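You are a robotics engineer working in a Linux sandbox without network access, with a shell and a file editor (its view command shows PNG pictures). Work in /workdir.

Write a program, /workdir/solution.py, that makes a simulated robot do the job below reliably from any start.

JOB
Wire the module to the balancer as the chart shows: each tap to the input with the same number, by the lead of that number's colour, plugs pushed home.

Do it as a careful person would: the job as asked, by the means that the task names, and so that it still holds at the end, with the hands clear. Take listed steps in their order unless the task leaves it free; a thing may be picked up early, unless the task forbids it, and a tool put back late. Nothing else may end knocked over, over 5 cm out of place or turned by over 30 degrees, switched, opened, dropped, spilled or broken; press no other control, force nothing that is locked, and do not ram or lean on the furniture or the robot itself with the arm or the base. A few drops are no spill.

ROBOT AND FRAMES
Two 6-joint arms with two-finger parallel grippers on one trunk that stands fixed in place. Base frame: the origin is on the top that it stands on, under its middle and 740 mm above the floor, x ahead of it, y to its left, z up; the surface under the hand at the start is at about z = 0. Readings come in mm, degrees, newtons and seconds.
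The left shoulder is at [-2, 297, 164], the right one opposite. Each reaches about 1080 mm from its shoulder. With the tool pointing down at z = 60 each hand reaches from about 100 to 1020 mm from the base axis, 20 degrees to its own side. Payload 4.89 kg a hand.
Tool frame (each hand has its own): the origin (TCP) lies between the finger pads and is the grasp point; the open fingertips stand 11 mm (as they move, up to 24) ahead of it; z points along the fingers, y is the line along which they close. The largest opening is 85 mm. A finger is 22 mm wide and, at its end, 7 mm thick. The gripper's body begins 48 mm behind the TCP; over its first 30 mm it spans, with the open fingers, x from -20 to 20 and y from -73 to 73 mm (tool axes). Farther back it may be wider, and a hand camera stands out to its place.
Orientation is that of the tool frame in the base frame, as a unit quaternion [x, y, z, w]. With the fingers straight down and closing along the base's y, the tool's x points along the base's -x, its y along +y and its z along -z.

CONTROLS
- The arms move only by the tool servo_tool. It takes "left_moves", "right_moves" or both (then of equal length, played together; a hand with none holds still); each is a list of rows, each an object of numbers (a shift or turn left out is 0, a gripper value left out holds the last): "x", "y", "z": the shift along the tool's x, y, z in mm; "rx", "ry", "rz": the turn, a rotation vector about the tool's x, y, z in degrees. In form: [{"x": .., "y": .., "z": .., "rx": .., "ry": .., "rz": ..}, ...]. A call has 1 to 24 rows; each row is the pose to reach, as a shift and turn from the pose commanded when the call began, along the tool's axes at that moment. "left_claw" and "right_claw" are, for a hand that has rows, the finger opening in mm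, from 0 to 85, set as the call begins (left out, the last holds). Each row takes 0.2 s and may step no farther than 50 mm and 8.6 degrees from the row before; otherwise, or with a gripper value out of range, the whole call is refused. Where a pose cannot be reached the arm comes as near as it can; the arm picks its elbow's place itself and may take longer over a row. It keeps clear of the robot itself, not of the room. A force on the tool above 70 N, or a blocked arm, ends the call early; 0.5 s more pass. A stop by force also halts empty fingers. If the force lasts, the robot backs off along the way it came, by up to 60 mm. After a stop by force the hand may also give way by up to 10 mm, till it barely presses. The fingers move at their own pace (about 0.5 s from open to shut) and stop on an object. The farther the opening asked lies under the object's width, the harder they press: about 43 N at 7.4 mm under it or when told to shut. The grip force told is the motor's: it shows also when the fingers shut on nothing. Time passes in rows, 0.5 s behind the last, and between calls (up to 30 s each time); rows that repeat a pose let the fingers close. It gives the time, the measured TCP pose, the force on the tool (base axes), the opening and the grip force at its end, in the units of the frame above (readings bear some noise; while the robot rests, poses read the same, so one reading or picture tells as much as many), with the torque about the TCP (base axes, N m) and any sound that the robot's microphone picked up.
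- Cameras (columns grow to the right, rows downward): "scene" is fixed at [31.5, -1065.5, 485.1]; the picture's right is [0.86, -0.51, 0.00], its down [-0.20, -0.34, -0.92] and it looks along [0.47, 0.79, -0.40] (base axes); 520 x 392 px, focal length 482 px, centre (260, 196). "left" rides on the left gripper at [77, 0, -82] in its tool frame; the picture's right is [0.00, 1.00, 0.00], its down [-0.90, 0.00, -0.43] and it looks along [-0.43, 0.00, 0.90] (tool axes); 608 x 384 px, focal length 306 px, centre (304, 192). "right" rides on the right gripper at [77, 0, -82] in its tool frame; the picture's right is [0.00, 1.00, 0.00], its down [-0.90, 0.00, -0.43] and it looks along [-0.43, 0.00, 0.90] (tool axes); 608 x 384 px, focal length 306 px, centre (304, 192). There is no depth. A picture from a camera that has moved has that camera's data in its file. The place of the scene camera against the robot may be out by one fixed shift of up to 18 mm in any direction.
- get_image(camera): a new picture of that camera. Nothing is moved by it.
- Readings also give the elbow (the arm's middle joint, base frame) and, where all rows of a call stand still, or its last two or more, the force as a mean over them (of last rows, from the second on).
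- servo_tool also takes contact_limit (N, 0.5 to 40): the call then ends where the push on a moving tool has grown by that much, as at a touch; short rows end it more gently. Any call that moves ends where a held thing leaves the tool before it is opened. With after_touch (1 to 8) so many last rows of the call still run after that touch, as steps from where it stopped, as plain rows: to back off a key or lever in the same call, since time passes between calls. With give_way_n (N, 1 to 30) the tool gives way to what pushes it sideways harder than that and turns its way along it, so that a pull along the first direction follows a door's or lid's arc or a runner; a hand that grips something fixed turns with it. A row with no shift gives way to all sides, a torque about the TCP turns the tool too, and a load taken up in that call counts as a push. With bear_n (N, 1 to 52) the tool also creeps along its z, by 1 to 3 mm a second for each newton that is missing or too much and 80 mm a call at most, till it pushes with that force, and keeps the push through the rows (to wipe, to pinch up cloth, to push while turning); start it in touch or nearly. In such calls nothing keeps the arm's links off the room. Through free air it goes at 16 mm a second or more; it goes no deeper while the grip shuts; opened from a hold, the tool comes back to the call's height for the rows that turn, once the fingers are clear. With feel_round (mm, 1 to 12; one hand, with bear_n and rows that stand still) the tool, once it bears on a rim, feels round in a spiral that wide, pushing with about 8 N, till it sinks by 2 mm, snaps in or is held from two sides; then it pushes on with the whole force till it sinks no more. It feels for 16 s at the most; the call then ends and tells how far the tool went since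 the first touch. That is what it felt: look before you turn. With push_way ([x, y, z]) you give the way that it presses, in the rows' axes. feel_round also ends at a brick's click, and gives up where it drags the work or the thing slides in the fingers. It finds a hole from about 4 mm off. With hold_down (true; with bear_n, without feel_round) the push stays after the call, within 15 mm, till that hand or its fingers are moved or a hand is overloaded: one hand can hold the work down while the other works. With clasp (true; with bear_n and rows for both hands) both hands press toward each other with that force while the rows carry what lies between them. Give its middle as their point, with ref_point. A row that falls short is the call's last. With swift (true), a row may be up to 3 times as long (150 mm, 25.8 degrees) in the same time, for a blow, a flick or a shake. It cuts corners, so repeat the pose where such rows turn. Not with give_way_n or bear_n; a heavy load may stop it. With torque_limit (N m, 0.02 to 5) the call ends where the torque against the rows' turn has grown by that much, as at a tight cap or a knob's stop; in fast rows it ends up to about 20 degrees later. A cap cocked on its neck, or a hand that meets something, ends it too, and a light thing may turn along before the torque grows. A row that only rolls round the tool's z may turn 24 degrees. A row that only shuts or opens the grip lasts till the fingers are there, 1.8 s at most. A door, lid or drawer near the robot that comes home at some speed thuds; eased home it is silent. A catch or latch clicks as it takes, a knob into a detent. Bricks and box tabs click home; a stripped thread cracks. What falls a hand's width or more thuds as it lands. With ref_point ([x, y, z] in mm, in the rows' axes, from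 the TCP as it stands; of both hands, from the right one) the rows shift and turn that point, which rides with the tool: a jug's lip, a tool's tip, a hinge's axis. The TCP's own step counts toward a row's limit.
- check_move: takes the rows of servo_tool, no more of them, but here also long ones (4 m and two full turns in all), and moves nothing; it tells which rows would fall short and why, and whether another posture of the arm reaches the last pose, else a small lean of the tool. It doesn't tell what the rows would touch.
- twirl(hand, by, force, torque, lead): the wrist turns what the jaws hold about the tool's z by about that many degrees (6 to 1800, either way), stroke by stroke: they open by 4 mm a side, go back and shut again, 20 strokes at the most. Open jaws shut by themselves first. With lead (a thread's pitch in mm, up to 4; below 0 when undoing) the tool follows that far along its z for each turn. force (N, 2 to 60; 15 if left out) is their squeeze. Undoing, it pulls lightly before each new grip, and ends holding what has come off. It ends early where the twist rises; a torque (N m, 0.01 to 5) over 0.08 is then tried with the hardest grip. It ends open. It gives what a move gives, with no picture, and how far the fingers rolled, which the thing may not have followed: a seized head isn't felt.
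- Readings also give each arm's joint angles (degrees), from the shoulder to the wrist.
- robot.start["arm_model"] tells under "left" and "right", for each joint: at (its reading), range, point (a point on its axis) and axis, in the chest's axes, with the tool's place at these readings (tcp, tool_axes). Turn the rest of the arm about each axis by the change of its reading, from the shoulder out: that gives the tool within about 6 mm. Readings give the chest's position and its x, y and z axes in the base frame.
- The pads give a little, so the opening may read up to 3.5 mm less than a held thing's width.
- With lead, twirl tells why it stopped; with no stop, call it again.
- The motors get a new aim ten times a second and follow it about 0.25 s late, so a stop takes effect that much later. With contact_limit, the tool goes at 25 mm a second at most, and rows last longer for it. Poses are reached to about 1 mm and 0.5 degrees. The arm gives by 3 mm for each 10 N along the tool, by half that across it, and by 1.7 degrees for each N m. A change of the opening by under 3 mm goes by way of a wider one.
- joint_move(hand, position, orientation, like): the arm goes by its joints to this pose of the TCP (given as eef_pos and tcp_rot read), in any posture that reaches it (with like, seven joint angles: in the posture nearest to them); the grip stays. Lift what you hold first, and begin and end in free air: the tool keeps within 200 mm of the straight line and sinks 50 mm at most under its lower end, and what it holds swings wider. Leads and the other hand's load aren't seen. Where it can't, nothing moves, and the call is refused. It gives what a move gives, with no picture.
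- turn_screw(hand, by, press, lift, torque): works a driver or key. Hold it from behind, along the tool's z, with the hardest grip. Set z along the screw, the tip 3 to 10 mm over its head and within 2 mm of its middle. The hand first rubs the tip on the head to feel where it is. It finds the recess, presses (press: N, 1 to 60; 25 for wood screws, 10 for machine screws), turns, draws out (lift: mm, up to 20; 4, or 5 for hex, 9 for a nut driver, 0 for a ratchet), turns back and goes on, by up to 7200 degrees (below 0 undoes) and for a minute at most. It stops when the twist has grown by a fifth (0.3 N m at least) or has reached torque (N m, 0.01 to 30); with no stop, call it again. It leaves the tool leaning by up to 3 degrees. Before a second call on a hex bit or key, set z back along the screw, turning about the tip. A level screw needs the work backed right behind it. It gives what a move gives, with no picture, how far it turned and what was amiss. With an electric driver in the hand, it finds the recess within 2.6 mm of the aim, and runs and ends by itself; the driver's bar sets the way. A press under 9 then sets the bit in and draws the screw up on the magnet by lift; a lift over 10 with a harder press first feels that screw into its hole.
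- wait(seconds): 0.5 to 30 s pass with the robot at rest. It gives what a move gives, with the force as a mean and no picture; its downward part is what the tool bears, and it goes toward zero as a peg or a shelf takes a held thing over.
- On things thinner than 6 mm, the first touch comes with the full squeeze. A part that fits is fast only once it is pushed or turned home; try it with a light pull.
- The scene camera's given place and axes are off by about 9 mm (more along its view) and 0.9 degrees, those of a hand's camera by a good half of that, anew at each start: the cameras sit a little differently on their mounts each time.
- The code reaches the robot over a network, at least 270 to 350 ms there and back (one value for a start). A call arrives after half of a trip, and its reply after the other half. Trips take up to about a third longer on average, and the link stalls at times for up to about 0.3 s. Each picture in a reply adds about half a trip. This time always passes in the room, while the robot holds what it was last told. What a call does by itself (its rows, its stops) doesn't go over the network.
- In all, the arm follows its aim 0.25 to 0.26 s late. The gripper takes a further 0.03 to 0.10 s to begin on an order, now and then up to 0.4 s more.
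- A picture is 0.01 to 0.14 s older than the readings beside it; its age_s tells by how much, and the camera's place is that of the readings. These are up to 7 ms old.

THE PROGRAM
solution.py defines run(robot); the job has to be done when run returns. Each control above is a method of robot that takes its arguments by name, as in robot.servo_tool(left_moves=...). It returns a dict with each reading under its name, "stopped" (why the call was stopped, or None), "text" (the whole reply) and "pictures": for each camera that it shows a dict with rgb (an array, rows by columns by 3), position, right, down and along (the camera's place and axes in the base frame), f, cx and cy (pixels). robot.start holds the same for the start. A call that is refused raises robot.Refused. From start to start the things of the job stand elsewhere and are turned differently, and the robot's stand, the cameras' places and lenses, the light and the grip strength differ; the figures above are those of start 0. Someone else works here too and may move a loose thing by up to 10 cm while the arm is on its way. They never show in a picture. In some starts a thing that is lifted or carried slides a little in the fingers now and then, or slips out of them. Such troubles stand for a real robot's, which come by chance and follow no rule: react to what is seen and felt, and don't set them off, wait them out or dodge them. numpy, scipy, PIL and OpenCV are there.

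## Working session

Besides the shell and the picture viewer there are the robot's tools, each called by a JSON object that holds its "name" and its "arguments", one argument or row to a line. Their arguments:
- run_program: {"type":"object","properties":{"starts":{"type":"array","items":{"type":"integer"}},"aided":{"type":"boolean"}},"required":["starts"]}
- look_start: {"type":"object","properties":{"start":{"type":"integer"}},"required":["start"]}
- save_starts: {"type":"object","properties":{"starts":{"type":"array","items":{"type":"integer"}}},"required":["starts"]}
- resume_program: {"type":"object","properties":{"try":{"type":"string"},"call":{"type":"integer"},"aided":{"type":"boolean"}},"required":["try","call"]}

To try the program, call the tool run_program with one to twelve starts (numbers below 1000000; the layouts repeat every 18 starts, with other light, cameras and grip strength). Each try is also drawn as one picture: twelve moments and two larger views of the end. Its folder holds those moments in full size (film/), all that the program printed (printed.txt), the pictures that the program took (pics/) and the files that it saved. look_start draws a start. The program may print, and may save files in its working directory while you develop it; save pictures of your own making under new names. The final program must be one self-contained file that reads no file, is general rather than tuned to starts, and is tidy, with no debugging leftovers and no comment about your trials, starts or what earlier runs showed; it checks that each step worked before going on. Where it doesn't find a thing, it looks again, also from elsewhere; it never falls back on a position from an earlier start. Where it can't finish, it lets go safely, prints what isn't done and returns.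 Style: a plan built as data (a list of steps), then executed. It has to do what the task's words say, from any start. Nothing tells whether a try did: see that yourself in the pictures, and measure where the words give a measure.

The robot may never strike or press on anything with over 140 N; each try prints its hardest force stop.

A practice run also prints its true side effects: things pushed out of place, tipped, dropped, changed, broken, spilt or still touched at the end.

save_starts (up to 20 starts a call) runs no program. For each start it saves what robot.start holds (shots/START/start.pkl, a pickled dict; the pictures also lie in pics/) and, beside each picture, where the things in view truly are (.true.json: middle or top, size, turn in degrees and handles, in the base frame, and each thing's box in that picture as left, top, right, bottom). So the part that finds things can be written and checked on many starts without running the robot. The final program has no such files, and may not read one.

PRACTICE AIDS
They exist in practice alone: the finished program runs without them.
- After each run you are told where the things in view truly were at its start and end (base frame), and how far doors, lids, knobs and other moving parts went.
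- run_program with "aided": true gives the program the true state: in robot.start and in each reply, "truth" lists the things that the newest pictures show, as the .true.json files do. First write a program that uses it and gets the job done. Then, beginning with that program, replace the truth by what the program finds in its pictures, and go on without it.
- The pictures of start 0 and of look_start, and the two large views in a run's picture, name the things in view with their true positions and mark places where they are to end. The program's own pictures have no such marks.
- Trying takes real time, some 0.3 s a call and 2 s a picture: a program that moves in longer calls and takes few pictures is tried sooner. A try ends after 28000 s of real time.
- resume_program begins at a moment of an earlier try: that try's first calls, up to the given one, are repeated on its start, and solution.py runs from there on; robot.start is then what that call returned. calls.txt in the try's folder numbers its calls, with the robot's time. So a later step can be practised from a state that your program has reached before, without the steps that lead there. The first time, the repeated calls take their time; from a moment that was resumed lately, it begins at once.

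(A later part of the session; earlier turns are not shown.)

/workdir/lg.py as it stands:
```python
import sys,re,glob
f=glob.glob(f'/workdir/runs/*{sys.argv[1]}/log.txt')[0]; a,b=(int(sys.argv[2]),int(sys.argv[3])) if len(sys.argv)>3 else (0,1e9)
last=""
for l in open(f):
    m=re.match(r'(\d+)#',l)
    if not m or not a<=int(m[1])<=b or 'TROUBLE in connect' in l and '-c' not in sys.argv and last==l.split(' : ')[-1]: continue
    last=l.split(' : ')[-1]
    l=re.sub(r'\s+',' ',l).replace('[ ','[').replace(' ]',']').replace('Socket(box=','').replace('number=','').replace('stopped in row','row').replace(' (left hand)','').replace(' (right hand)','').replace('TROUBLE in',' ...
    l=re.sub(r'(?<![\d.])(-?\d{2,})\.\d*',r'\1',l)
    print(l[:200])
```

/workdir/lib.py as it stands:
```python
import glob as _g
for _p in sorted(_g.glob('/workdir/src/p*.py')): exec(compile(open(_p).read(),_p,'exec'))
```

```bash
cd /workdir; cat src/p1_body.py | sed -n 1,287p
```

```text
"""Wire the module to the balancer: eight leads, sixteen right-angle banana plugs.

A plug that stands is taken from above.  A plug that lies is taken by its pin and passed
in the air to the other hand, which then holds it pin-down.  A plug that cannot be taken
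either way is first moved to a free place.  Lengths are in mm, poses are 4 x 4 matrices.
"""
import contextlib
import functools
import itertools
import re
from collections import namedtuple

import cv2
import numpy as np
from scipy import ndimage
from scipy.optimize import least_squares, linear_sum_assignment
from scipy.spatial.transform import Rotation

HANDS = ("left", "right")
OTHER = {"left": "right", "right": "left"}
SIDE = {"left": 1.0, "right": -1.0}
UP = np.array([0.0, 0.0, 1.0])
DOWN = np.diag([-1.0, 1.0, -1.0])


class Trouble(Exception):
    """A step did not work out; the caller looks again and tries another way."""


class NoWay(Trouble):
    """A hand has no clear way to where it is wanted."""


# ---------------------------------------------------------------- poses

def pose(position=(0, 0, 0), axes=np.eye(3)):
    T = np.eye(4)
    T[:3, :3], T[:3, 3] = axes, position
    return T


def turn(axis, degrees):
    return Rotation.from_rotvec(unit(axis) * degrees, degrees=True).as_matrix()


def unit(v):
    v = np.asarray(v, float)
    return v / (np.linalg.norm(v, axis=-1, keepdims=True) + 1e-12)


def frame(z, x):
    """Axes with the given z, and x as near to the given one as it can be."""
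    z = unit(z)
    x = unit(x - z * np.dot(x, z))
    return np.column_stack([x, np.cross(z, x), z])


def inverse(T):
    return pose(-T[:3, :3].T @ T[:3, 3], T[:3, :3].T)


def carry(T, points):
    return np.asarray(points) @ T[:3, :3].T + T[:3, 3]


def shifted(T, by):
    return pose(T[:3, 3] + by, T[:3, :3])


def backed(T, by):
    return shifted(T, -by * T[:3, 2])


def jiggled(poses, spread, random):
    """Each pose shifted and turned at random along its own axes; the spread is in mm and degrees."""
    steps = random.normal(size=(len(poses), 6)) * spread * random.uniform(0.2, 1.3, (len(poses), 1))
    change = np.tile(np.eye(4), (len(poses), 1, 1))
    change[:, :3, :3], change[:, :3, 3] = Rotation.from_rotvec(steps[:, 3:], degrees=True).as_matrix(), steps[:, :3]
    return poses @ change


def angle_between(A, B):
    return np.degrees(np.arccos(np.clip((np.sum(A[..., :3, :3] * B[..., :3, :3], axis=(-2, -1)) - 1) / 2, -1, 1)))


def distance(a, b):
    return float(np.linalg.norm(np.subtract(a, b)))


def dots(a, b):
    return np.sum(a * b, axis=-1)


def wrapped(degrees):
    return (degrees + 180) % 360 - 180


def bearing(v):
    return np.degrees(np.arctan2(v[..., 1], v[..., 0]))


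def heading(T):
    """The bearing of the x axis once the pose is swung, the shortest way, till its z points down."""
    return np.degrees(np.arctan2(T[..., 1, 0] + T[..., 0, 1], T[..., 0, 0] - T[..., 1, 1]))


class Box:
    """A solid box: the pose of its middle, its size, and the paints that parts of it could be taken for."""

    def __init__(self, T, size, paints=()):
        self.T, self.half, self.paints = T, np.asarray(size, float) / 2, paints

    def gap(self, points):
        """Signed distance of the points from the box."""
        return box_gap(np.abs((points - self.T[:3, 3]) @ self.T[:3, :3]) - self.half)

    def corners(self):
        return carry(self.T, np.array(list(itertools.product((-1, 1), repeat=3))) * self.half)

    def hit(self, eye, rays, swell=0.0):
        """How many ray lengths from the eye each ray meets the box (infinite if never), and on which face."""
        start, rays = (eye - self.T[:3, 3]) @ self.T[:3, :3], rays @ self.T[:3, :3] + 1e-9
        middle, spread = -start / rays, (self.half + swell) / np.abs(rays)
        enter, leave = (middle - spread).max(axis=-1), (middle + spread).min(axis=-1)
        return np.where((enter < leave) & (enter > 0), enter, np.inf), (middle - spread).argmax(axis=-1)


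def box_gap(beyond):
    """Signed distance from a box, given how far a point is beyond its faces along each axis."""
    return np.linalg.norm(np.maximum(beyond, 0), axis=-1) + np.minimum(beyond.max(axis=-1), 0)


# ---------------------------------------------------------------- the robot's body

SHOULDER = np.array([60.0, -420.0, 164.0])
UPPER_ARM, FOREARM, WRIST_ASIDE, WRIST_OUT, TOOL_LENGTH = 425.0, 392.0, 134.0, 100.0, 242.0
JOINT_LOW = np.array([-165, -90, 12, -60, 14, -172])
JOINT_HIGH = np.array([165, 105, 158, 265, 166, 172])
LINK_RADII = np.array([80, 68, 64, 50, 48, 48, 48, 50, 62, 62, 44, 42, 42, 42, 44, 44, 44, 44, 44, 42, 42])
FOOT_BALLS = 2
JOINT_SWEEP = np.array([10.0, 10.0, 7.0, 5.0, 4.5, 2.0])


def solve_arm(hand, poses):
    """Joint angles, how far they are within the arm's limits, and the middles of balls that cover its links."""
    poses = np.asarray(poses).reshape(-1, 4, 4)
    mirror = np.array([1.0, -SIDE[hand], 1.0])
    x, z, p = (poses[:, :3, k] * mirror for k in (0, 2, 3))
    wrist = p - TOOL_LENGTH * z - SHOULDER
    radius = np.hypot(wrist[:, 0], wrist[:, 1])
    q1 = np.arctan2(wrist[:, 1], wrist[:, 0]) - np.arcsin(np.minimum(WRIST_ASIDE / radius, 1))
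    out = np.column_stack([np.cos(q1), np.sin(q1), 0 * q1])
    aside = np.cross(UP, out)
    n = unit(np.cross(z, aside))
    end = wrist - WRIST_OUT * n - WRIST_ASIDE * aside
    far, high = dots(end, out), end[:, 2]
    bend = (far ** 2 + high ** 2 - UPPER_ARM ** 2 - FOREARM ** 2) / (2 * UPPER_ARM * FOREARM)
    q3 = np.arccos(np.clip(bend, -1, 1))
    q2 = np.arctan2(far, high) - np.arctan2(FOREARM * np.sin(q3), UPPER_ARM + FOREARM * np.cos(q3))
    q4 = q2 + q3 + np.arctan2(n[:, 2], dots(n, out))
    q5 = np.arccos(np.clip(dots(z, aside), -1, 1))
    q6 = np.arctan2(dots(np.cross(-n, x), z), dots(-n, x))
    q = np.degrees(np.column_stack([q1, q2, q3, q4, q5, q6]))
    slack = np.minimum(radius - WRIST_ASIDE - 25, 10 * np.minimum(q - JOINT_LOW, JOINT_HIGH - q).min(axis=1))
    elbow = UPPER_ARM * (np.sin(q2)[:, None] * out + np.cos(q2)[:, None] * UP)
    balls = [0 * out - 110 * UP, 0 * out]
    balls += [138 * aside + t * elbow for t in np.linspace(0, 1, 7)]
    balls += [elbow + t * (end - elbow) for t in np.linspace(0, 1, 6)]
    balls += [end - 20 * aside, end + 70 * aside, wrist - 115 * n, wrist - 15 * z, wrist + 40 * z, wrist + 85 * z]
    return q, slack, (np.stack(balls, axis=1) + SHOULDER) * mirror


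def place_tool(hand, joints):
    """The poses of the tool at these joint angles."""
    q1, q2, q3, q4, q5, q6 = np.radians(joints).T[..., None]
    out = np.hstack([np.cos(q1), np.sin(q1), 0 * q1])
    aside = np.cross(UP, out)
    n = np.cos(q4 - q2 - q3) * out + np.sin(q4 - q2 - q3) * UP
    z = np.cos(q5) * aside + np.sin(q5) * np.cross(aside, n)
    x = -np.cos(q6) * n - np.sin(q6) * np.cross(z, n)
    end = sum(length * (np.sin(q) * out + np.cos(q) * UP) for length, q in ((UPPER_ARM, q2), (FOREARM, q2 + q3)))
    p = SHOULDER + end + WRIST_OUT * n + WRIST_ASIDE * aside + TOOL_LENGTH * z
    x, z, p = (v * [1, -SIDE[hand], 1] for v in (x, z, p))
    poses = np.tile(np.eye(4), (len(p), 1, 1))
    poses[:, :3] = np.stack([x, np.cross(z, x), z, p], axis=2)
    return poses


def wrist_yaw(hand, poses):
    """How far the joints turn the tool about the vertical, whole turns included."""
    joints = solve_arm(hand, poses)[0]
    return SIDE[hand] * (joints[:, 5] - joints[:, 0])


def fingertip(opening):
    """How far the fingertips stand ahead of the TCP."""
    return 23.8 - 57.0 + np.sqrt(57.0 ** 2 - max(opening / 2 - 5, 0) ** 2)


@functools.cache
def hand_balls(opening):
    """Balls that cover the hand, as rows of x, y, z, radius in the tool frame; the fingers come first."""
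    h, tip = opening / 2, fingertip(opening)
    balls = []
    for s in (-1, 1):
        balls += [(x, s * (h + 3.2), tip - z, 3.2) for x in (-8, 0, 8) for z in (3.2, 12, 24)]
        balls += [(x, s * (h + 9), tip - z, 4.2) for x in (-4, 4) for z in (10, 22, 34)]
    for s in (-1, 1):
        balls += [(x, s * (h + y), tip - z, 10) for x in (-5, 5) for y, z in ((8, 46), (23, 51))]
        balls += [(0, s * (h / 2 + 38), -50, 15), (0, s * (h / 4 + 52), -72, 15), (0, s * (h / 2 + 10), -52, 20)]
    balls += [(0, -22, -82, 24), (0, 22, -82, 24), (0, 0, -128, 42), (-42, 0, -94, 20), (-42, 0, -114, 20),
              (81, 0, -101, 23), (53, 0, -116, 10)]
    return np.array(balls, float)


FINGER_BALLS = 30
COARSE_BALLS = np.r_[0:FINGER_BALLS:4, FINGER_BALLS:len(hand_balls(0))]


def finger_blocks(opening):
    """Middles and sizes of the blocks that make up the finger on the tool's +y side."""
    h, tip = opening / 2, fingertip(opening)
    spans = np.array([[[-11, h, tip - 38], [11, h + 6.5, tip]], [[-8, h, tip - 42], [8, h + 13, tip - 6]],
                      [[-15, h, tip - 62], [15, h + 33, tip - 42]], [[-20, -20, -150], [20, 70, tip - 62]]])
    return zip(spans.mean(axis=1), spans[:, 1] - spans[:, 0])


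def hand_gap(points, opening):
    """Distance of points (tool frame) from the fingers and their linkage."""
    folded = np.concatenate([np.abs(points[..., :2]), points[..., 2:]], axis=-1)
    return np.min([box_gap(np.abs(folded - middle) - size / 2) for middle, size in finger_blocks(opening)], axis=0)


Posture = namedtuple("Posture", "joints slack links hand radii")


def posture(hand, poses, opening):
    poses = np.asarray(poses).reshape(-1, 4, 4)
    joints, slack, links = solve_arm(hand, poses)
    balls = hand_balls(round(opening))
    placed = balls[:, :3] @ poses[:, :3, :3].transpose(0, 2, 1) + poses[:, None, :3, 3]
    return Posture(joints, slack, links, placed, balls[:, 3])


def ball_gap(a, radii_a, b, radii_b):
    """For each pose, the least distance between two sets of balls."""
    squares = dots(a, a)[:, :, None] + dots(b, b)[:, None, :] - 2 * a @ b.transpose(0, 2, 1)
    return (np.sqrt(np.maximum(squares, 0)) - radii_a[:, None] - radii_b).min(axis=(1, 2))


MAST = np.array([[10, 0, 35, 70], [-50, 0, 90, 60]] + [[-80 - 22 * k, 0, 160 + 70 * k, 45] for k in range(10)], float)


def self_gap(a):
    """How far the hand and wrist are from their own arm and from the mast, beyond what they must keep."""
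    ends = np.concatenate([a.hand[:, 3::6], a.hand[:, -7:], a.links[:, -6:]], axis=1)
    radii = np.concatenate([a.radii[3::6], a.radii[-7:], LINK_RADII[-6:]])
    own = ball_gap(ends, radii, a.links[:, :7], LINK_RADII[:7]) - 22
    forearm = ball_gap(a.hand[:, -7:], a.radii[-7:], a.links[:, 9:14], LINK_RADII[9:14]) - 12
    body = np.concatenate([ends, a.links[:, FOOT_BALLS:-6]], axis=1)
    mast = ball_gap(body, np.concatenate([radii, LINK_RADII[FOOT_BALLS:-6]]), MAST[None, :, :3], MAST[:, 3]) - 15
    return np.minimum(np.minimum(own, forearm), mast)


def hands_gap(a, b):
    """How far two hands are from each other, beyond what they must keep; fingers may meet."""
    n = FINGER_BALLS
    return np.minimum(ball_gap(a.hand[:, n:], a.radii[n:], b.hand, b.radii),
                      ball_gap(a.hand[:, :n], a.radii[:n], b.hand[:, n:], b.radii[n:])) - 6


def arms_gap(a, b):
    """How far two arms are from each other, beyond what they must keep."""
    return np.min([hands_gap(a, b), ball_gap(a.links, LINK_RADII, b.links, LINK_RADII) - 30,
                   ball_gap(a.links, LINK_RADII, b.hand[:, COARSE_BALLS], b.radii[COARSE_BALLS]) - 25,
                   ball_gap(a.hand[:, COARSE_BALLS], a.radii[COARSE_BALLS], b.links, LINK_RADII) - 25], axis=0)


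def room_gap(a, solids, margin):
    """How far an arm is from the bench and the solids, beyond the margin (links keep more)."""
    middles = np.concatenate([a.hand, a.links[:, FOOT_BALLS + 1:]], axis=1)
    radii = np.concatenate([a.radii, LINK_RADII[FOOT_BALLS + 1:] + 15])
    radii = radii + np.reshape(margin, (-1, 1)) * (np.arange(len(radii)) < len(a.radii))
    gap = (middles[..., 2] - radii).min(axis=1)
    for solid in solids:
        gap = np.minimum(gap, (solid.gap(middles) - radii).min(axis=1))
    return gap
```

```bash
cd /workdir && ls -d runs/019*; for s in 3 9; do echo == $s; grep -vE "fit|study|locate|label" runs/019_start$s/log.txt | cut -c1-170 | sed -n 1,60p; done
```

```text
runs/019_start1
runs/019_start19
runs/019_start20
runs/019_start21
runs/019_start27
runs/019_start3
runs/019_start9
== 3
57#39 WAY ('body',) [ 449.3 -327.7    9.6] boot [ 446.2 -320.9   17.6] [-0.4 -0.1  0.9] v 14
74#45 grasp body right -9.9 y [ 0.1 -1.  -0.1] z [-0.   0.1 -1. ] True width 50.3 [-1.6 -1.9  0.3]
77#49 pull [0. 0. 1.] 5 9 peak [-1.3 -2.8 -8.5] moved [-0.9  0.3  3.7] w 50.3 v 20
95#65    . r [ 437.6 -344.8   48.4] F [-6.4, 23.3, 23.9] w 23.5 stopped in row 1 (right hand): the held thing left the tool
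95#66 pull [ 0.  -1.   0.1] 11 7 10 15 21 22 26 29 35 39 41 46 50 54 56 34 peak [-12.8  54.1   2.1] moved [ -4.3 -26.5  19.9] w 23.5 v 21
102#73 pull dither 38/-2 40/1 34/5 20/17 27/19 36/21 w 9.8 v 22
== 9
57#39 WAY ('body',) [ 509.5 -426.2   11.5] boot [ 511.7 -434.8   18. ] [ 0.3 -0.1  1. ] v 14
74#47 grasp body right -8.16 y [-0.   1.   0.1] z [-0.   0.1 -1. ] True width 50.1 [ 5.2 -0.4  1.2]
77#51 pull [0. 0. 1.] 4 5 peak [ 2.2  0.  -4.5] moved [-0.1 -0.4  2.5] w 50.1 v 20
86#59    . r [ 515.  -418.1   33.3] F [0.7, -10.9, -0.1] w 36.4 stopped in row 1 (right hand): the held thing left the tool
86#60 pull [0.  1.  0.1] 8 12 15 16 20 23 24 11 peak [  4.8 -23.6  -1. ] moved [-0.7 17.5  5.1] w 36.4 v 21
98#70    . r [ 515.3 -411.    39.8] F [1.1, -31.4, -5.8] w 35.9 stopped in row 1 (right hand): the held thing left the tool
106#78    . r [ 516.5 -407.8   40.2] F [-0.5, -30.8, -0.3] w 36.0 stopped in row 1 (right hand): the held thing left the tool
112#85 pull dither 18/1 25/3 31/5 34/7 37/8 41/10 46/11 53/14 57/15 32/8 35/10 40/11 45/13 50/14 55/15 58/18 58/20 31/11 35/12 42/15 46/16 50/18 54/19 58/21 w 34.8 v 22
114#86    . r [ 517.2 -403.7   42.5] F [-0.6, -37.1, -5.5] w 35.5 stopped in row 3 (right hand): the held thing left the tool
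114#86 pull stroke 8 from 57.81 stopped stopped in row 3 (right hand): the held thing left the tool; the commanded pose is now the measured one [ -0.6 -37.1  -5.5] w 35.5
115#87    . r [ 517.5 -401.5   41.6] F [-0.4, -37.6, -2.7] w 35.5 stopped in row 3 (right hand): the force on the tool passed its limit at 77 N (the readings are from aft
115#87 pull stroke 16 from 37.51 stopped stopped in row 3 (right hand): the force on the tool passed its limit at 77 N (the readings are from after the stop); the command
117#88    . r [ 517.6 -399.7   41.4] F [0.8, -39.9, -2.5] w 35.5 stopped in row 3 (right hand): the force on the tool passed its limit at 87 N (the readings are from afte
117#88 pull stroke 26 from 37.7 stopped stopped in row 3 (right hand): the force on the tool passed its limit at 87 N (the readings are from after the stop); the commande
117#89 pull v 23
```

```bash
cd /workdir && cat vs.py cw.py dv.py | head -80; python3 vs.py 026_start9 3 0.66 26 27 29 34 39 41
```

```text
import sys
from dv import *
r=Run(sys.argv[1]); ns=[int(a) for a in sys.argv[4:]]
V=[r.view(n,False) for n in ns]
sheet([v.rgb for v in V],'v/a.png',int(sys.argv[2]),float(sys.argv[3]),[f'{v.n} {v.hand} t{v.t:.0f} {v.tag}' for v in V])
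"""cw.py COLS MM run:x,y,z:n,n,n ...  crops round a point"""
import sys
from dv import *
ims=[];lab=[]
for a in sys.argv[3:]:
    name,p,ns=a.split(':'); name=name if '_' in name else open('cur').read().strip()+'_start'+name
    r=Run(name); p=np.array([float(x) for x in p.split(',')])
    for n in ns.split(','):
        v=r.view(int(n),False); ims.append(crop(v,v.rgb,p,float(sys.argv[2]),260)[0]); lab.append(f"{name} v{n}")
sheet(ims,'v/a.png',int(sys.argv[1]),1,lab)
from lib import *
import pickle
def load(path):
    d=pickle.load(open(path,'rb')); vs=[]
    for x in d['views']:
        v=View.__new__(View); v.__dict__.update(x); vs.append(v)
        if 'png' in x: v.rgb=cv2.imdecode(x['png'],1)
    for h in HANDS:
        m=[np.median(v.rgb[:240:4,::4],axis=(0,1)) for v in vs[:13] if v.hand==h]
        for v in vs:
            if v.hand==h and not hasattr(v,'mat'): v.mat=np.median(m,axis=0)
    d['views']=vs; return d
def sheet(ims,out,cols,sc=1,labels=None):
    ims=[cv2.resize(np.ascontiguousarray(i),None,fx=sc,fy=sc,interpolation=cv2.INTER_CUBIC if sc>1 else cv2.INTER_AREA) for i in ims]
    H=max(i.shape[0] for i in ims);W=max(i.shape[1] for i in ims)
    rows=(len(ims)+cols-1)//cols
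    M=np.zeros((rows*H,cols*W,3),np.uint8)
    for k,i in enumerate(ims):
        if i.ndim==2: i=np.dstack([i]*3)
        i=i.copy()
        if labels: cv2.putText(i,str(labels[k]),(3,12),0,0.4,(255,0,255),1)
        M[k//cols*H:k//cols*H+i.shape[0],k%cols*W:k%cols*W+i.shape[1]]=i
    cv2.imwrite(out,M[...,::-1])
def ortho(v,x0,x1,y0,y1,z,res=1.0,grid=50):
    xs=np.arange(x1,x0,-res); ys=np.arange(y1,y0,-res)
    X,Y=np.meshgrid(xs,ys,indexing='ij')
    p=v.project(np.dstack([X,Y,np.full_like(X,z)])).astype(np.float32)
    im=cv2.remap(v.rgb,p[...,0],p[...,1],cv2.INTER_CUBIC)
    if grid:
        for x in range(int(np.ceil(x0/grid))*grid,int(x1),grid):
            r=int((x1-x)/res); im[min(r,len(xs)-1),::4]=(255,0,0); cv2.putText(im,str(x),(0,r),0,0.35,(255,255,0),1)
        for y in range(int(np.ceil(y0/grid))*grid,int(y1),grid):
            c=int((y1-y)/res); im[::4,min(c,len(ys)-1)]=(255,0,0); cv2.putText(im,str(y),(c,im.shape[0]-3),0,0.35,(255,255,0),1)
    return im
def draw_box(im,v,b,col=(255,0,255),sc=1):
    c=b.corners()
    for i in range(8):
        for j in range(i+1,8):
            if bin(i^j).count('1')==1:
                P=c[i]+np.linspace(0,1,12)[:,None]*(c[j]-c[i]); P=P[v.depth(P)>20]
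                if len(P)>1: cv2.polylines(im,[np.round(((v.project(P)+.5)*sc-.5)*16).astype(np.int32)],False,col,1,cv2.LINE_AA,4)
import json,glob
def truth(s):
    out=[]
    for f in sorted(glob.glob(f'/workdir/shots/{s%18}/pics/*.true.json')):
        t=json.load(open(f)); t=t if isinstance(t,list) else t['things']
        for x in t:
            if 'plug' in x['name'] and not any(distance(x['centre'],o['centre'])<3 for o in out): out.append(x)
    return out
def scatter(sets,xr,yr,size=600,step=(.1,.1)):
    im=np.full((size,size,3),235,np.uint8)
    fx=lambda x:((x-xr[0])/(xr[1]-xr[0])*(size-1)); fy=lambda y:((yr[1]-y)/(yr[1]-yr[0])*(size-1))
    for x in np.arange(np.ceil(xr[0]/step[0])*step[0],xr[1],step[0]): im[:,int(fx(x))]=200; cv2.putText(im,f'{x:.2g}' if abs(x)>1e-6 else '0',(int(fx(x)),size-3),0,.35,(0,0,0))
    for y in np.arange(np.ceil(yr[0]/step[1])*step[1],yr[1],step[1]): im[int(fy(y))]=200; cv2.putText(im,f'{y:.2g}' if abs(y)>1e-6 else '0',(0,int(fy(y))),0,.35,(0,0,0))
    for x,y,c in sets:
        X=np.clip(fx(x),0,size-2).astype(int);Y=np.clip(fy(y),0,size-2).astype(int)
        for a in (0,1):
            for b in (0,1): im[Y+a,X+b]=c
    return im
PAINT=dict(black=(0,0,0),brown=(120,70,30),red=(230,0,0),orange=(255,130,0),yellow=(220,220,0),green=(0,170,0),blue=(0,0,255),white=(255,0,255),gold=(0,230,230),mat=(130,160,190),teal=(0,110,110),grey=(140,140,140))

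def bare_rig():
    rig=Rig.__new__(Rig); rig.solids,rig.loose,rig.aside,rig.loads,rig.mat=[],[],{},{},{}; rig.random=np.random.default_rng(0)
    rig.at={h:PARKING[h][0] for h in HANDS}; rig.aim=dict(rig.at); rig.opening={h:85 for h in HANDS}; return rig
def bench_of(d):
```

View /workdir/v/a.png

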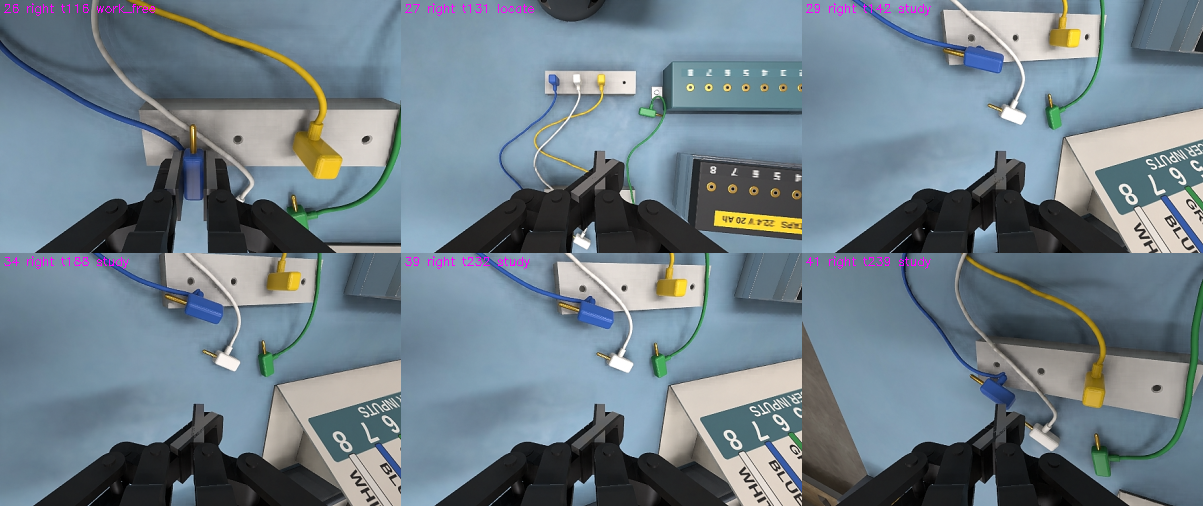

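```bash
cd /workdir && python3 lg.py 024_start3 100 330 | grep -E "slack|limit|left the|work_free|seize|fit" | cut -c1-170 | head -20; ls runs/024_start3/view*.pkl | wc -l
```

```text
122#78 fit white [26, 27, 28] [452 -327 27] q 0.83 lead 0.02 pin z 0.19 boot z -0.72 root -6.04 
126#80 fit white [26, 27, 28, 29] [451 -327 28] q 0.86 lead 0.03 pin z 0.18 boot z -0.52 root -3.3 
126#80 seize body right merit 10 open 25 slant 0.0 wound -153 -46  
141#88 work_free [array([-0., -1., -0.]), array([0., 1., 0.])] 16 
148#91 . r [462 -332 57] F [1.3, -1.7, 1.2] w 0.0 row 10: the held thing left the tool 
148#92 slack from [1.3 -1.7 1.2] to [1.3 -1.7 1.2] at [462 -332 58] w 0.0 view 30 
151#93 !! work_free : the plug slipped in the right hand 
170#106 fit white [33, 34, 35] [451 -328 28] q 0.83 lead 0.04 pin z 0.36 boot z -0.48 root -0.4 
170#106 seize body right merit 13 open 25 slant 0.0 wound -149 -50  
186#114 !! seize : the fingers met something on the way in 
217#127 fit white [38, 39, 40] [145 -220 6.5] q 0.82 lead 0.07 pin z 0.02 boot z 0.12 root 78 
217#127 seize pin left merit 1.97 open 17 slant 0.0 wound -3 0  
320#177 fit white [48, 49, 50] [451 -327 29] q 0.79 lead 0.03 pin z 0.33 boot z -0.46 root 0.62 
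320#177 seize body right merit 14 open 25 slant 0.0 wound -121 -46 anchor [274 -108 71] 
89
```

```bash
cd /workdir && cat src/p2_rig.py
```

```text
# ---------------------------------------------------------------- moving

STEP_MM, STEP_DEGREES = 46.0, 8.3
SWIFT_MM, SWIFT_DEGREES = 75.0, 17.0
LEASH, CARRY_LIMIT = 335.0, 9.0
PARKING = {hand: [pose([x, SIDE[hand] * y, z], DOWN) for x, y, z in
                  ((400, 370, 380), (400, 520, 380), (430, 220, 400), (370, 380, 580), (330, 660, 560), (200, 200, 580),
                   (130, 760, 480))]
           for hand in HANDS}
Load = namedtuple("Load", "clearance anchor leash")


def straight(A, B, step=STEP_MM):
    """Poses on the straight line from A (left out) to B."""
    count = int(max(distance(A[:3, 3], B[:3, 3]) / step, angle_between(A, B) / STEP_DEGREES)) + 1
    swing = Rotation.from_matrix(A[:3, :3].T @ B[:3, :3]).as_rotvec()
    return [pose(A[:3, 3] + t * (B[:3, 3] - A[:3, 3]), A[:3, :3] @ Rotation.from_rotvec(t * swing).as_matrix())
            for t in np.arange(1, count + 1) / count]


def sweep(a, b):
    """Roughly how far the hand moves between two sets of joint angles."""
    return np.linalg.norm((a - b) * JOINT_SWEEP, axis=-1)


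def joint_line(a, b, step=22.0):
    return np.linspace(a, b, int(sweep(a, b) / step) + 2)[1:]


def joint_path(hand, a, b, step, degrees):
    """Poses of the tool, at most so far apart, as the joints turn evenly from a (left out) to b."""
    poses = place_tool(hand, np.linspace(a, b, 21))
    longest = max(np.linalg.norm(np.diff(poses[:, :3, 3], axis=0), axis=1).max() / step,
                  angle_between(poses[1:], poses[:-1]).max() / degrees)
    return list(place_tool(hand, np.linspace(a, b, int(20 * longest) + 2)[1:]))


def explore(start, goal, allowed, patience, random):
    """Joint angles that lead from start to goal in allowed lines, found by growing a tree from each; or None."""
    trees = [[[start]], [[goal]]]
    for count in range(patience):
        branches, own = {}, count % 2
        target = trees[own][random.integers(len(trees[own]))][-1]
        target = target + random.normal(size=6) * random.choice([25, 60, 130, 260]) / JOINT_SWEEP
        for k in (own, 1 - own):
            branch = trees[k][sweep(np.array([branch[-1] for branch in trees[k]]), target).argmin()]
            line = joint_line(branch[-1], target)
            free = np.cumprod(allowed(line)).sum()
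            if free == len(line) or free > 2:
                target = line[-1] if free == len(line) else line[free - 2]
                branches[k] = branch + [target]
                trees[k].append(branches[k])
            if k not in branches:
                break
        else:
            if free == len(line):
                stops = branches[0] + branches[1][-2::-1]
                kept = [0]
                while kept[-1] < len(stops) - 1:
                    kept.append(next(k for k in range(len(stops) - 1, 0, -1)
                                     if k == kept[-1] + 1 or allowed(joint_line(stops[kept[-1]], stops[k])).all()))
                return [stops[k] for k in kept]
    return None


class Rig:
    """The two arms: their readings, and moves that keep clear of the room and of each other."""

    def __init__(self, robot):
        self.robot = robot
        self.solids, self.loose, self.aside, self.loads, self.mat = [], [], {}, {}, {}
        self.at, self.opening, self.force = {}, {}, {}
        self.heard, self.stopped, self.peak_force, self.random = [], None, 0.0, np.random.default_rng(0)
        self.mount = {hand: (np.eye(4), np.zeros(3)) for hand in HANDS}
        self.read(robot.start)
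        self.aim = dict(self.at)

    def read(self, reply):
        for hand in HANDS:
            axes = Rotation.from_quat(reply[hand + "_tcp_rot"]).as_matrix()
            self.at[hand] = pose(reply[hand + "_eef_pos"] + self.mount[hand][1], axes)
            self.opening[hand] = reply[hand + "_grip_width"]
            self.force[hand] = np.array(reply[hand + "_wrist_force"])

    def adopt(self, mounts):
        """Take over each camera's place on its hand and each arm's shift against the bench."""
        for hand in HANDS:
            change = mounts[hand][1] - self.mount[hand][1]
            self.at[hand], self.aim[hand] = shifted(self.at[hand], change), shifted(self.aim[hand], change)
        self.mount = mounts

    def times_heard(self, sound):
        return sum(line.count(sound) for line in self.heard)

    def picture(self, hand):
        return View(hand, self.robot.get_image(camera=hand)["pictures"][hand], self)

    def play(self, paths, claws=None, **options):
        """Run the hands along their lists of poses.  True if they came to the ends."""
        count = max(len(path) for path in paths.values())
        paths = {hand: list(path) + [path[-1]] * (count - len(path)) for hand, path in paths.items()}
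        arguments = {hand + "_claw": float(opening) for hand, opening in (claws or {}).items()}
        first = 0
        while first < count:
            last = first + 1
            while last < min(count, first + 24) and all(
                    angle_between(self.aim[hand], path[last]) < 165 for hand, path in paths.items()):
                last += 1
            for hand, path in paths.items():
                arguments[hand + "_moves"] = [self.row(inverse(self.aim[hand]) @ T) for T in path[first:last]]
            try:
                reply = self.robot.servo_tool(**arguments, **options)
            except self.robot.Refused as refusal:
                raise Trouble(f"a move was refused: {refusal}")
            self.read(reply)
            self.heard += [line for line in reply["text"].splitlines() if line.startswith("heard")]
            self.stopped = reply["stopped"]
            self.peak_force = max([self.peak_force, *map(float, re.findall(r"limit at (\d+)", self.stopped or ""))])
            arrived = self.stopped is None
            for hand, path in paths.items():
                at, goal = self.at[hand], path[last - 1]
                off = max(distance(at[:3, 3], goal[:3, 3]) - 0.5 * np.linalg.norm(self.force[hand]), 3 * angle_between(at, goal))
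                arrived &= off < 14
                if self.stopped and angle_between(self.aim[hand], goal) < 1 and angle_between(at, goal) < 2:
                    self.aim[hand] = pose(at[:3, 3], goal[:3, :3])
                else:
                    short = off > 4 or f"{hand} hand out of reach" in reply["text"]
                    self.aim[hand] = at if self.stopped or short or "bear_n" in options else goal
            if not arrived:
                return False
            arguments, first = {}, last
        return True

    @staticmethod
    def row(T):
        values = np.concatenate([T[:3, 3], Rotation.from_matrix(T[:3, :3]).as_rotvec(degrees=True)])
        return dict(zip(("x", "y", "z", "rx", "ry", "rz"), map(float, values)))

    def line(self, hand, goal, step=STEP_MM, **options):
        return self.play({hand: straight(self.aim[hand], goal, step)}, **options)

    def settle(self, hand, goal, tolerance, limit):
        """Go to the goal and nudge the hand till its readings agree.  False if it touched something."""
        if not self.line(hand, goal, contact_limit=limit):
            return False
        for _ in range(5):
            error = carry(goal, [0, 0, 35]) - carry(self.at[hand], [0, 0, 35])
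            if np.linalg.norm(error - 0.6 * goal[:3, 2] * (error @ goal[:3, 2])) < tolerance:
                break
            if not self.line(hand, shifted(self.aim[hand], 0.65 * error), contact_limit=limit):
                return False
        return True

    def claw(self, hand, opening):
        self.play({hand: [self.aim[hand]]}, {hand: opening})
        return self.opening[hand]

    def furnish(self, solids, loose):
        """Take note of what the arms must not touch, and of the spaces where loose leads and plugs may be."""
        self.solids, self.loose = solids, loose
        for hand in HANDS:
            parked = [posture(hand, T, 85) for T in PARKING[hand][3:6]]
            self.aside[hand] = [arm for arm in parked if room_gap(arm, solids, 8)[0] > 0]

    def gap(self, hand, poses, opening, margin=8.0, other=None):
        """For each pose, the room to spare; the other arm stands as given, or else makes way as best it can."""
        own = posture(hand, poses, opening)
        apart = np.max([arms_gap(own, arm) for arm in ([other] if other else self.aside[OTHER[hand]])], axis=0)
        return np.min([room_gap(own, self.solids, margin), self_gap(own), apart, own.slack], axis=0)

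    def headroom(self, hand, poses, opening):
        """For each pose, how far the hand is above the space where loose leads and plugs may be."""
        own = posture(hand, poses, opening)
        return np.min([(space.gap(own.hand) - own.radii).min(axis=1) for space in self.loose], axis=0)

    def standing(self, hand):
        return posture(hand, self.aim[hand], self.opening[hand])

    def corridor(self, hand, goal, opening):
        """A test of joint angles on the way to the goal: clear of all things, above the loose leads except at
        the ends, and within reach of a held lead's other end."""
        other, load = self.standing(OTHER[hand]), self.loads.get(hand, Load(0.0, None, 0.0))
        ends = np.array([self.aim[hand], goal])
        end_joints, end_headroom = solve_arm(hand, ends)[0], self.headroom(hand, ends, opening)
        cramped = min(self.gap(hand, ends[0], opening, -2, other)[0] - 1.5, 0)

        def allowed(joints):
            poses, away = place_tool(hand, joints), sweep(joints[:, None], end_joints)
            good = self.gap(hand, poses, opening, np.minimum(0.1 * away.min(axis=1) - 2, 8), other) >= cramped * (away[:, 0] < 200)
            aside = np.linalg.norm(poses[:, None, :2, 3] - ends[:, :2, 3], axis=2)
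            good &= self.headroom(hand, poses, opening) > np.minimum((end_headroom + 1.5 * aside - 12).min(axis=1), load.clearance - 6)
            if load.anchor is not None:
                leash = max(load.leash, distance(ends[0, :3, 3], load.anchor) + 15)
                good &= np.linalg.norm(poses[:, :3, 3] - load.anchor, axis=1) < leash
            return good

        return allowed

    def route(self, hand, goal, opening, patience):
        """A clear path to the goal: up, across and down if that will do, or else any that can be found."""
        allowed, clearance = self.corridor(hand, goal, opening), self.loads[hand].clearance if hand in self.loads else 0
        first, last = solve_arm(hand, [self.aim[hand], goal])[0]
        if not allowed(last[None])[0] or distance(place_tool(hand, last[None])[0], goal) > 0.1:
            return None
        ends = []
        for T in (self.aim[hand], goal):
            raised = [shifted(T, UP * by) for by in range(0, 260, 10)]
            ends.append(raised[np.argmax(self.headroom(hand, raised, opening) > clearance + 2)])
        top = max(T[2, 3] for T in ends)
        for way in [ends] + [[shifted(T, UP * (top + rise - T[2, 3])) for T in ends] for rise in (0, 30, 80)]:
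            stops = [first, *solve_arm(hand, way)[0], last]
            if allowed(np.vstack([joint_line(a, b) for a, b in itertools.pairwise(stops)])).all():
                break
        else:
            stops = explore(first, last, allowed, patience, self.random)
        if stops is None:
            return None
        steps = (STEP_MM, STEP_DEGREES) if hand in self.loads else (SWIFT_MM, SWIFT_DEGREES)
        legs = [joint_path(hand, a, b, *steps) for a, b in itertools.pairwise(stops) if sweep(a, b) > 0.01] or [[goal]]
        return [T for leg in legs for T in leg + leg[-1:] * (hand not in self.loads)]

    def go(self, hand, goal, patience, claw=None):
        """Go to the goal if there is a route: swiftly with an empty hand, feeling for a caught lead with a full one."""
        early = claw is not None and claw < self.opening[hand] + 2
        path = self.route(hand, goal, claw if early else self.opening[hand], patience)
        if path is None:
            return False
        manner = {"contact_limit": CARRY_LIMIT} if hand in self.loads else {"swift": True}
        arrived = self.play({hand: path}, {hand: claw} if early else None, **manner)
        if self.stopped:
            raise Trouble(f"the {hand} hand was stopped on its way")
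        if arrived and claw is not None and not early:
            self.claw(hand, claw)
        return arrived

    def travel(self, hand, goal, claw=None):
        """Take the hand to the goal; the other hand, if it is empty, makes way."""
        other = OTHER[hand]
        fixed = self.standing(other) if other in self.loads else None
        if self.gap(hand, goal, self.opening[hand] if claw is None else claw, -2, fixed)[0] > 0:
            for patience in (0, 100, 250):
                if patience > 100 and not self.loads:
                    self.park(hand, [self.aim[other]])
                if patience and fixed is None:
                    line = joint_line(*solve_arm(hand, [self.aim[hand], goal])[0], 120)
                    self.park(other, [*place_tool(hand, line), shifted(goal, UP * 80)])
                if self.go(hand, goal, patience, claw):
                    return
        raise NoWay(f"the {hand} hand finds no clear way")

    def park(self, hand, wanted):
        """Take an empty hand well away from the poses that are wanted for the other one."""
        other = posture(OTHER[hand], wanted, 85)
        places = [self.aim[hand]] + [T for T in PARKING[hand] if self.gap(hand, T, 85)[0] > 0]
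        merit = np.array([min(arms_gap(posture(hand, T, 85), other).min(), 120)
                          - 0.04 * distance(T[:3, 3], self.aim[hand][:3, 3]) for T in places])
        for k in itertools.takewhile(lambda k: k > 0, np.argsort(-merit)[:4]):
            if self.go(hand, places[k], 80):
                return
```

```bash
cd /workdir && python3 vs.py 024_start3 3 0.66 30 31 33 36 50 60
```

```text
(no output)
```

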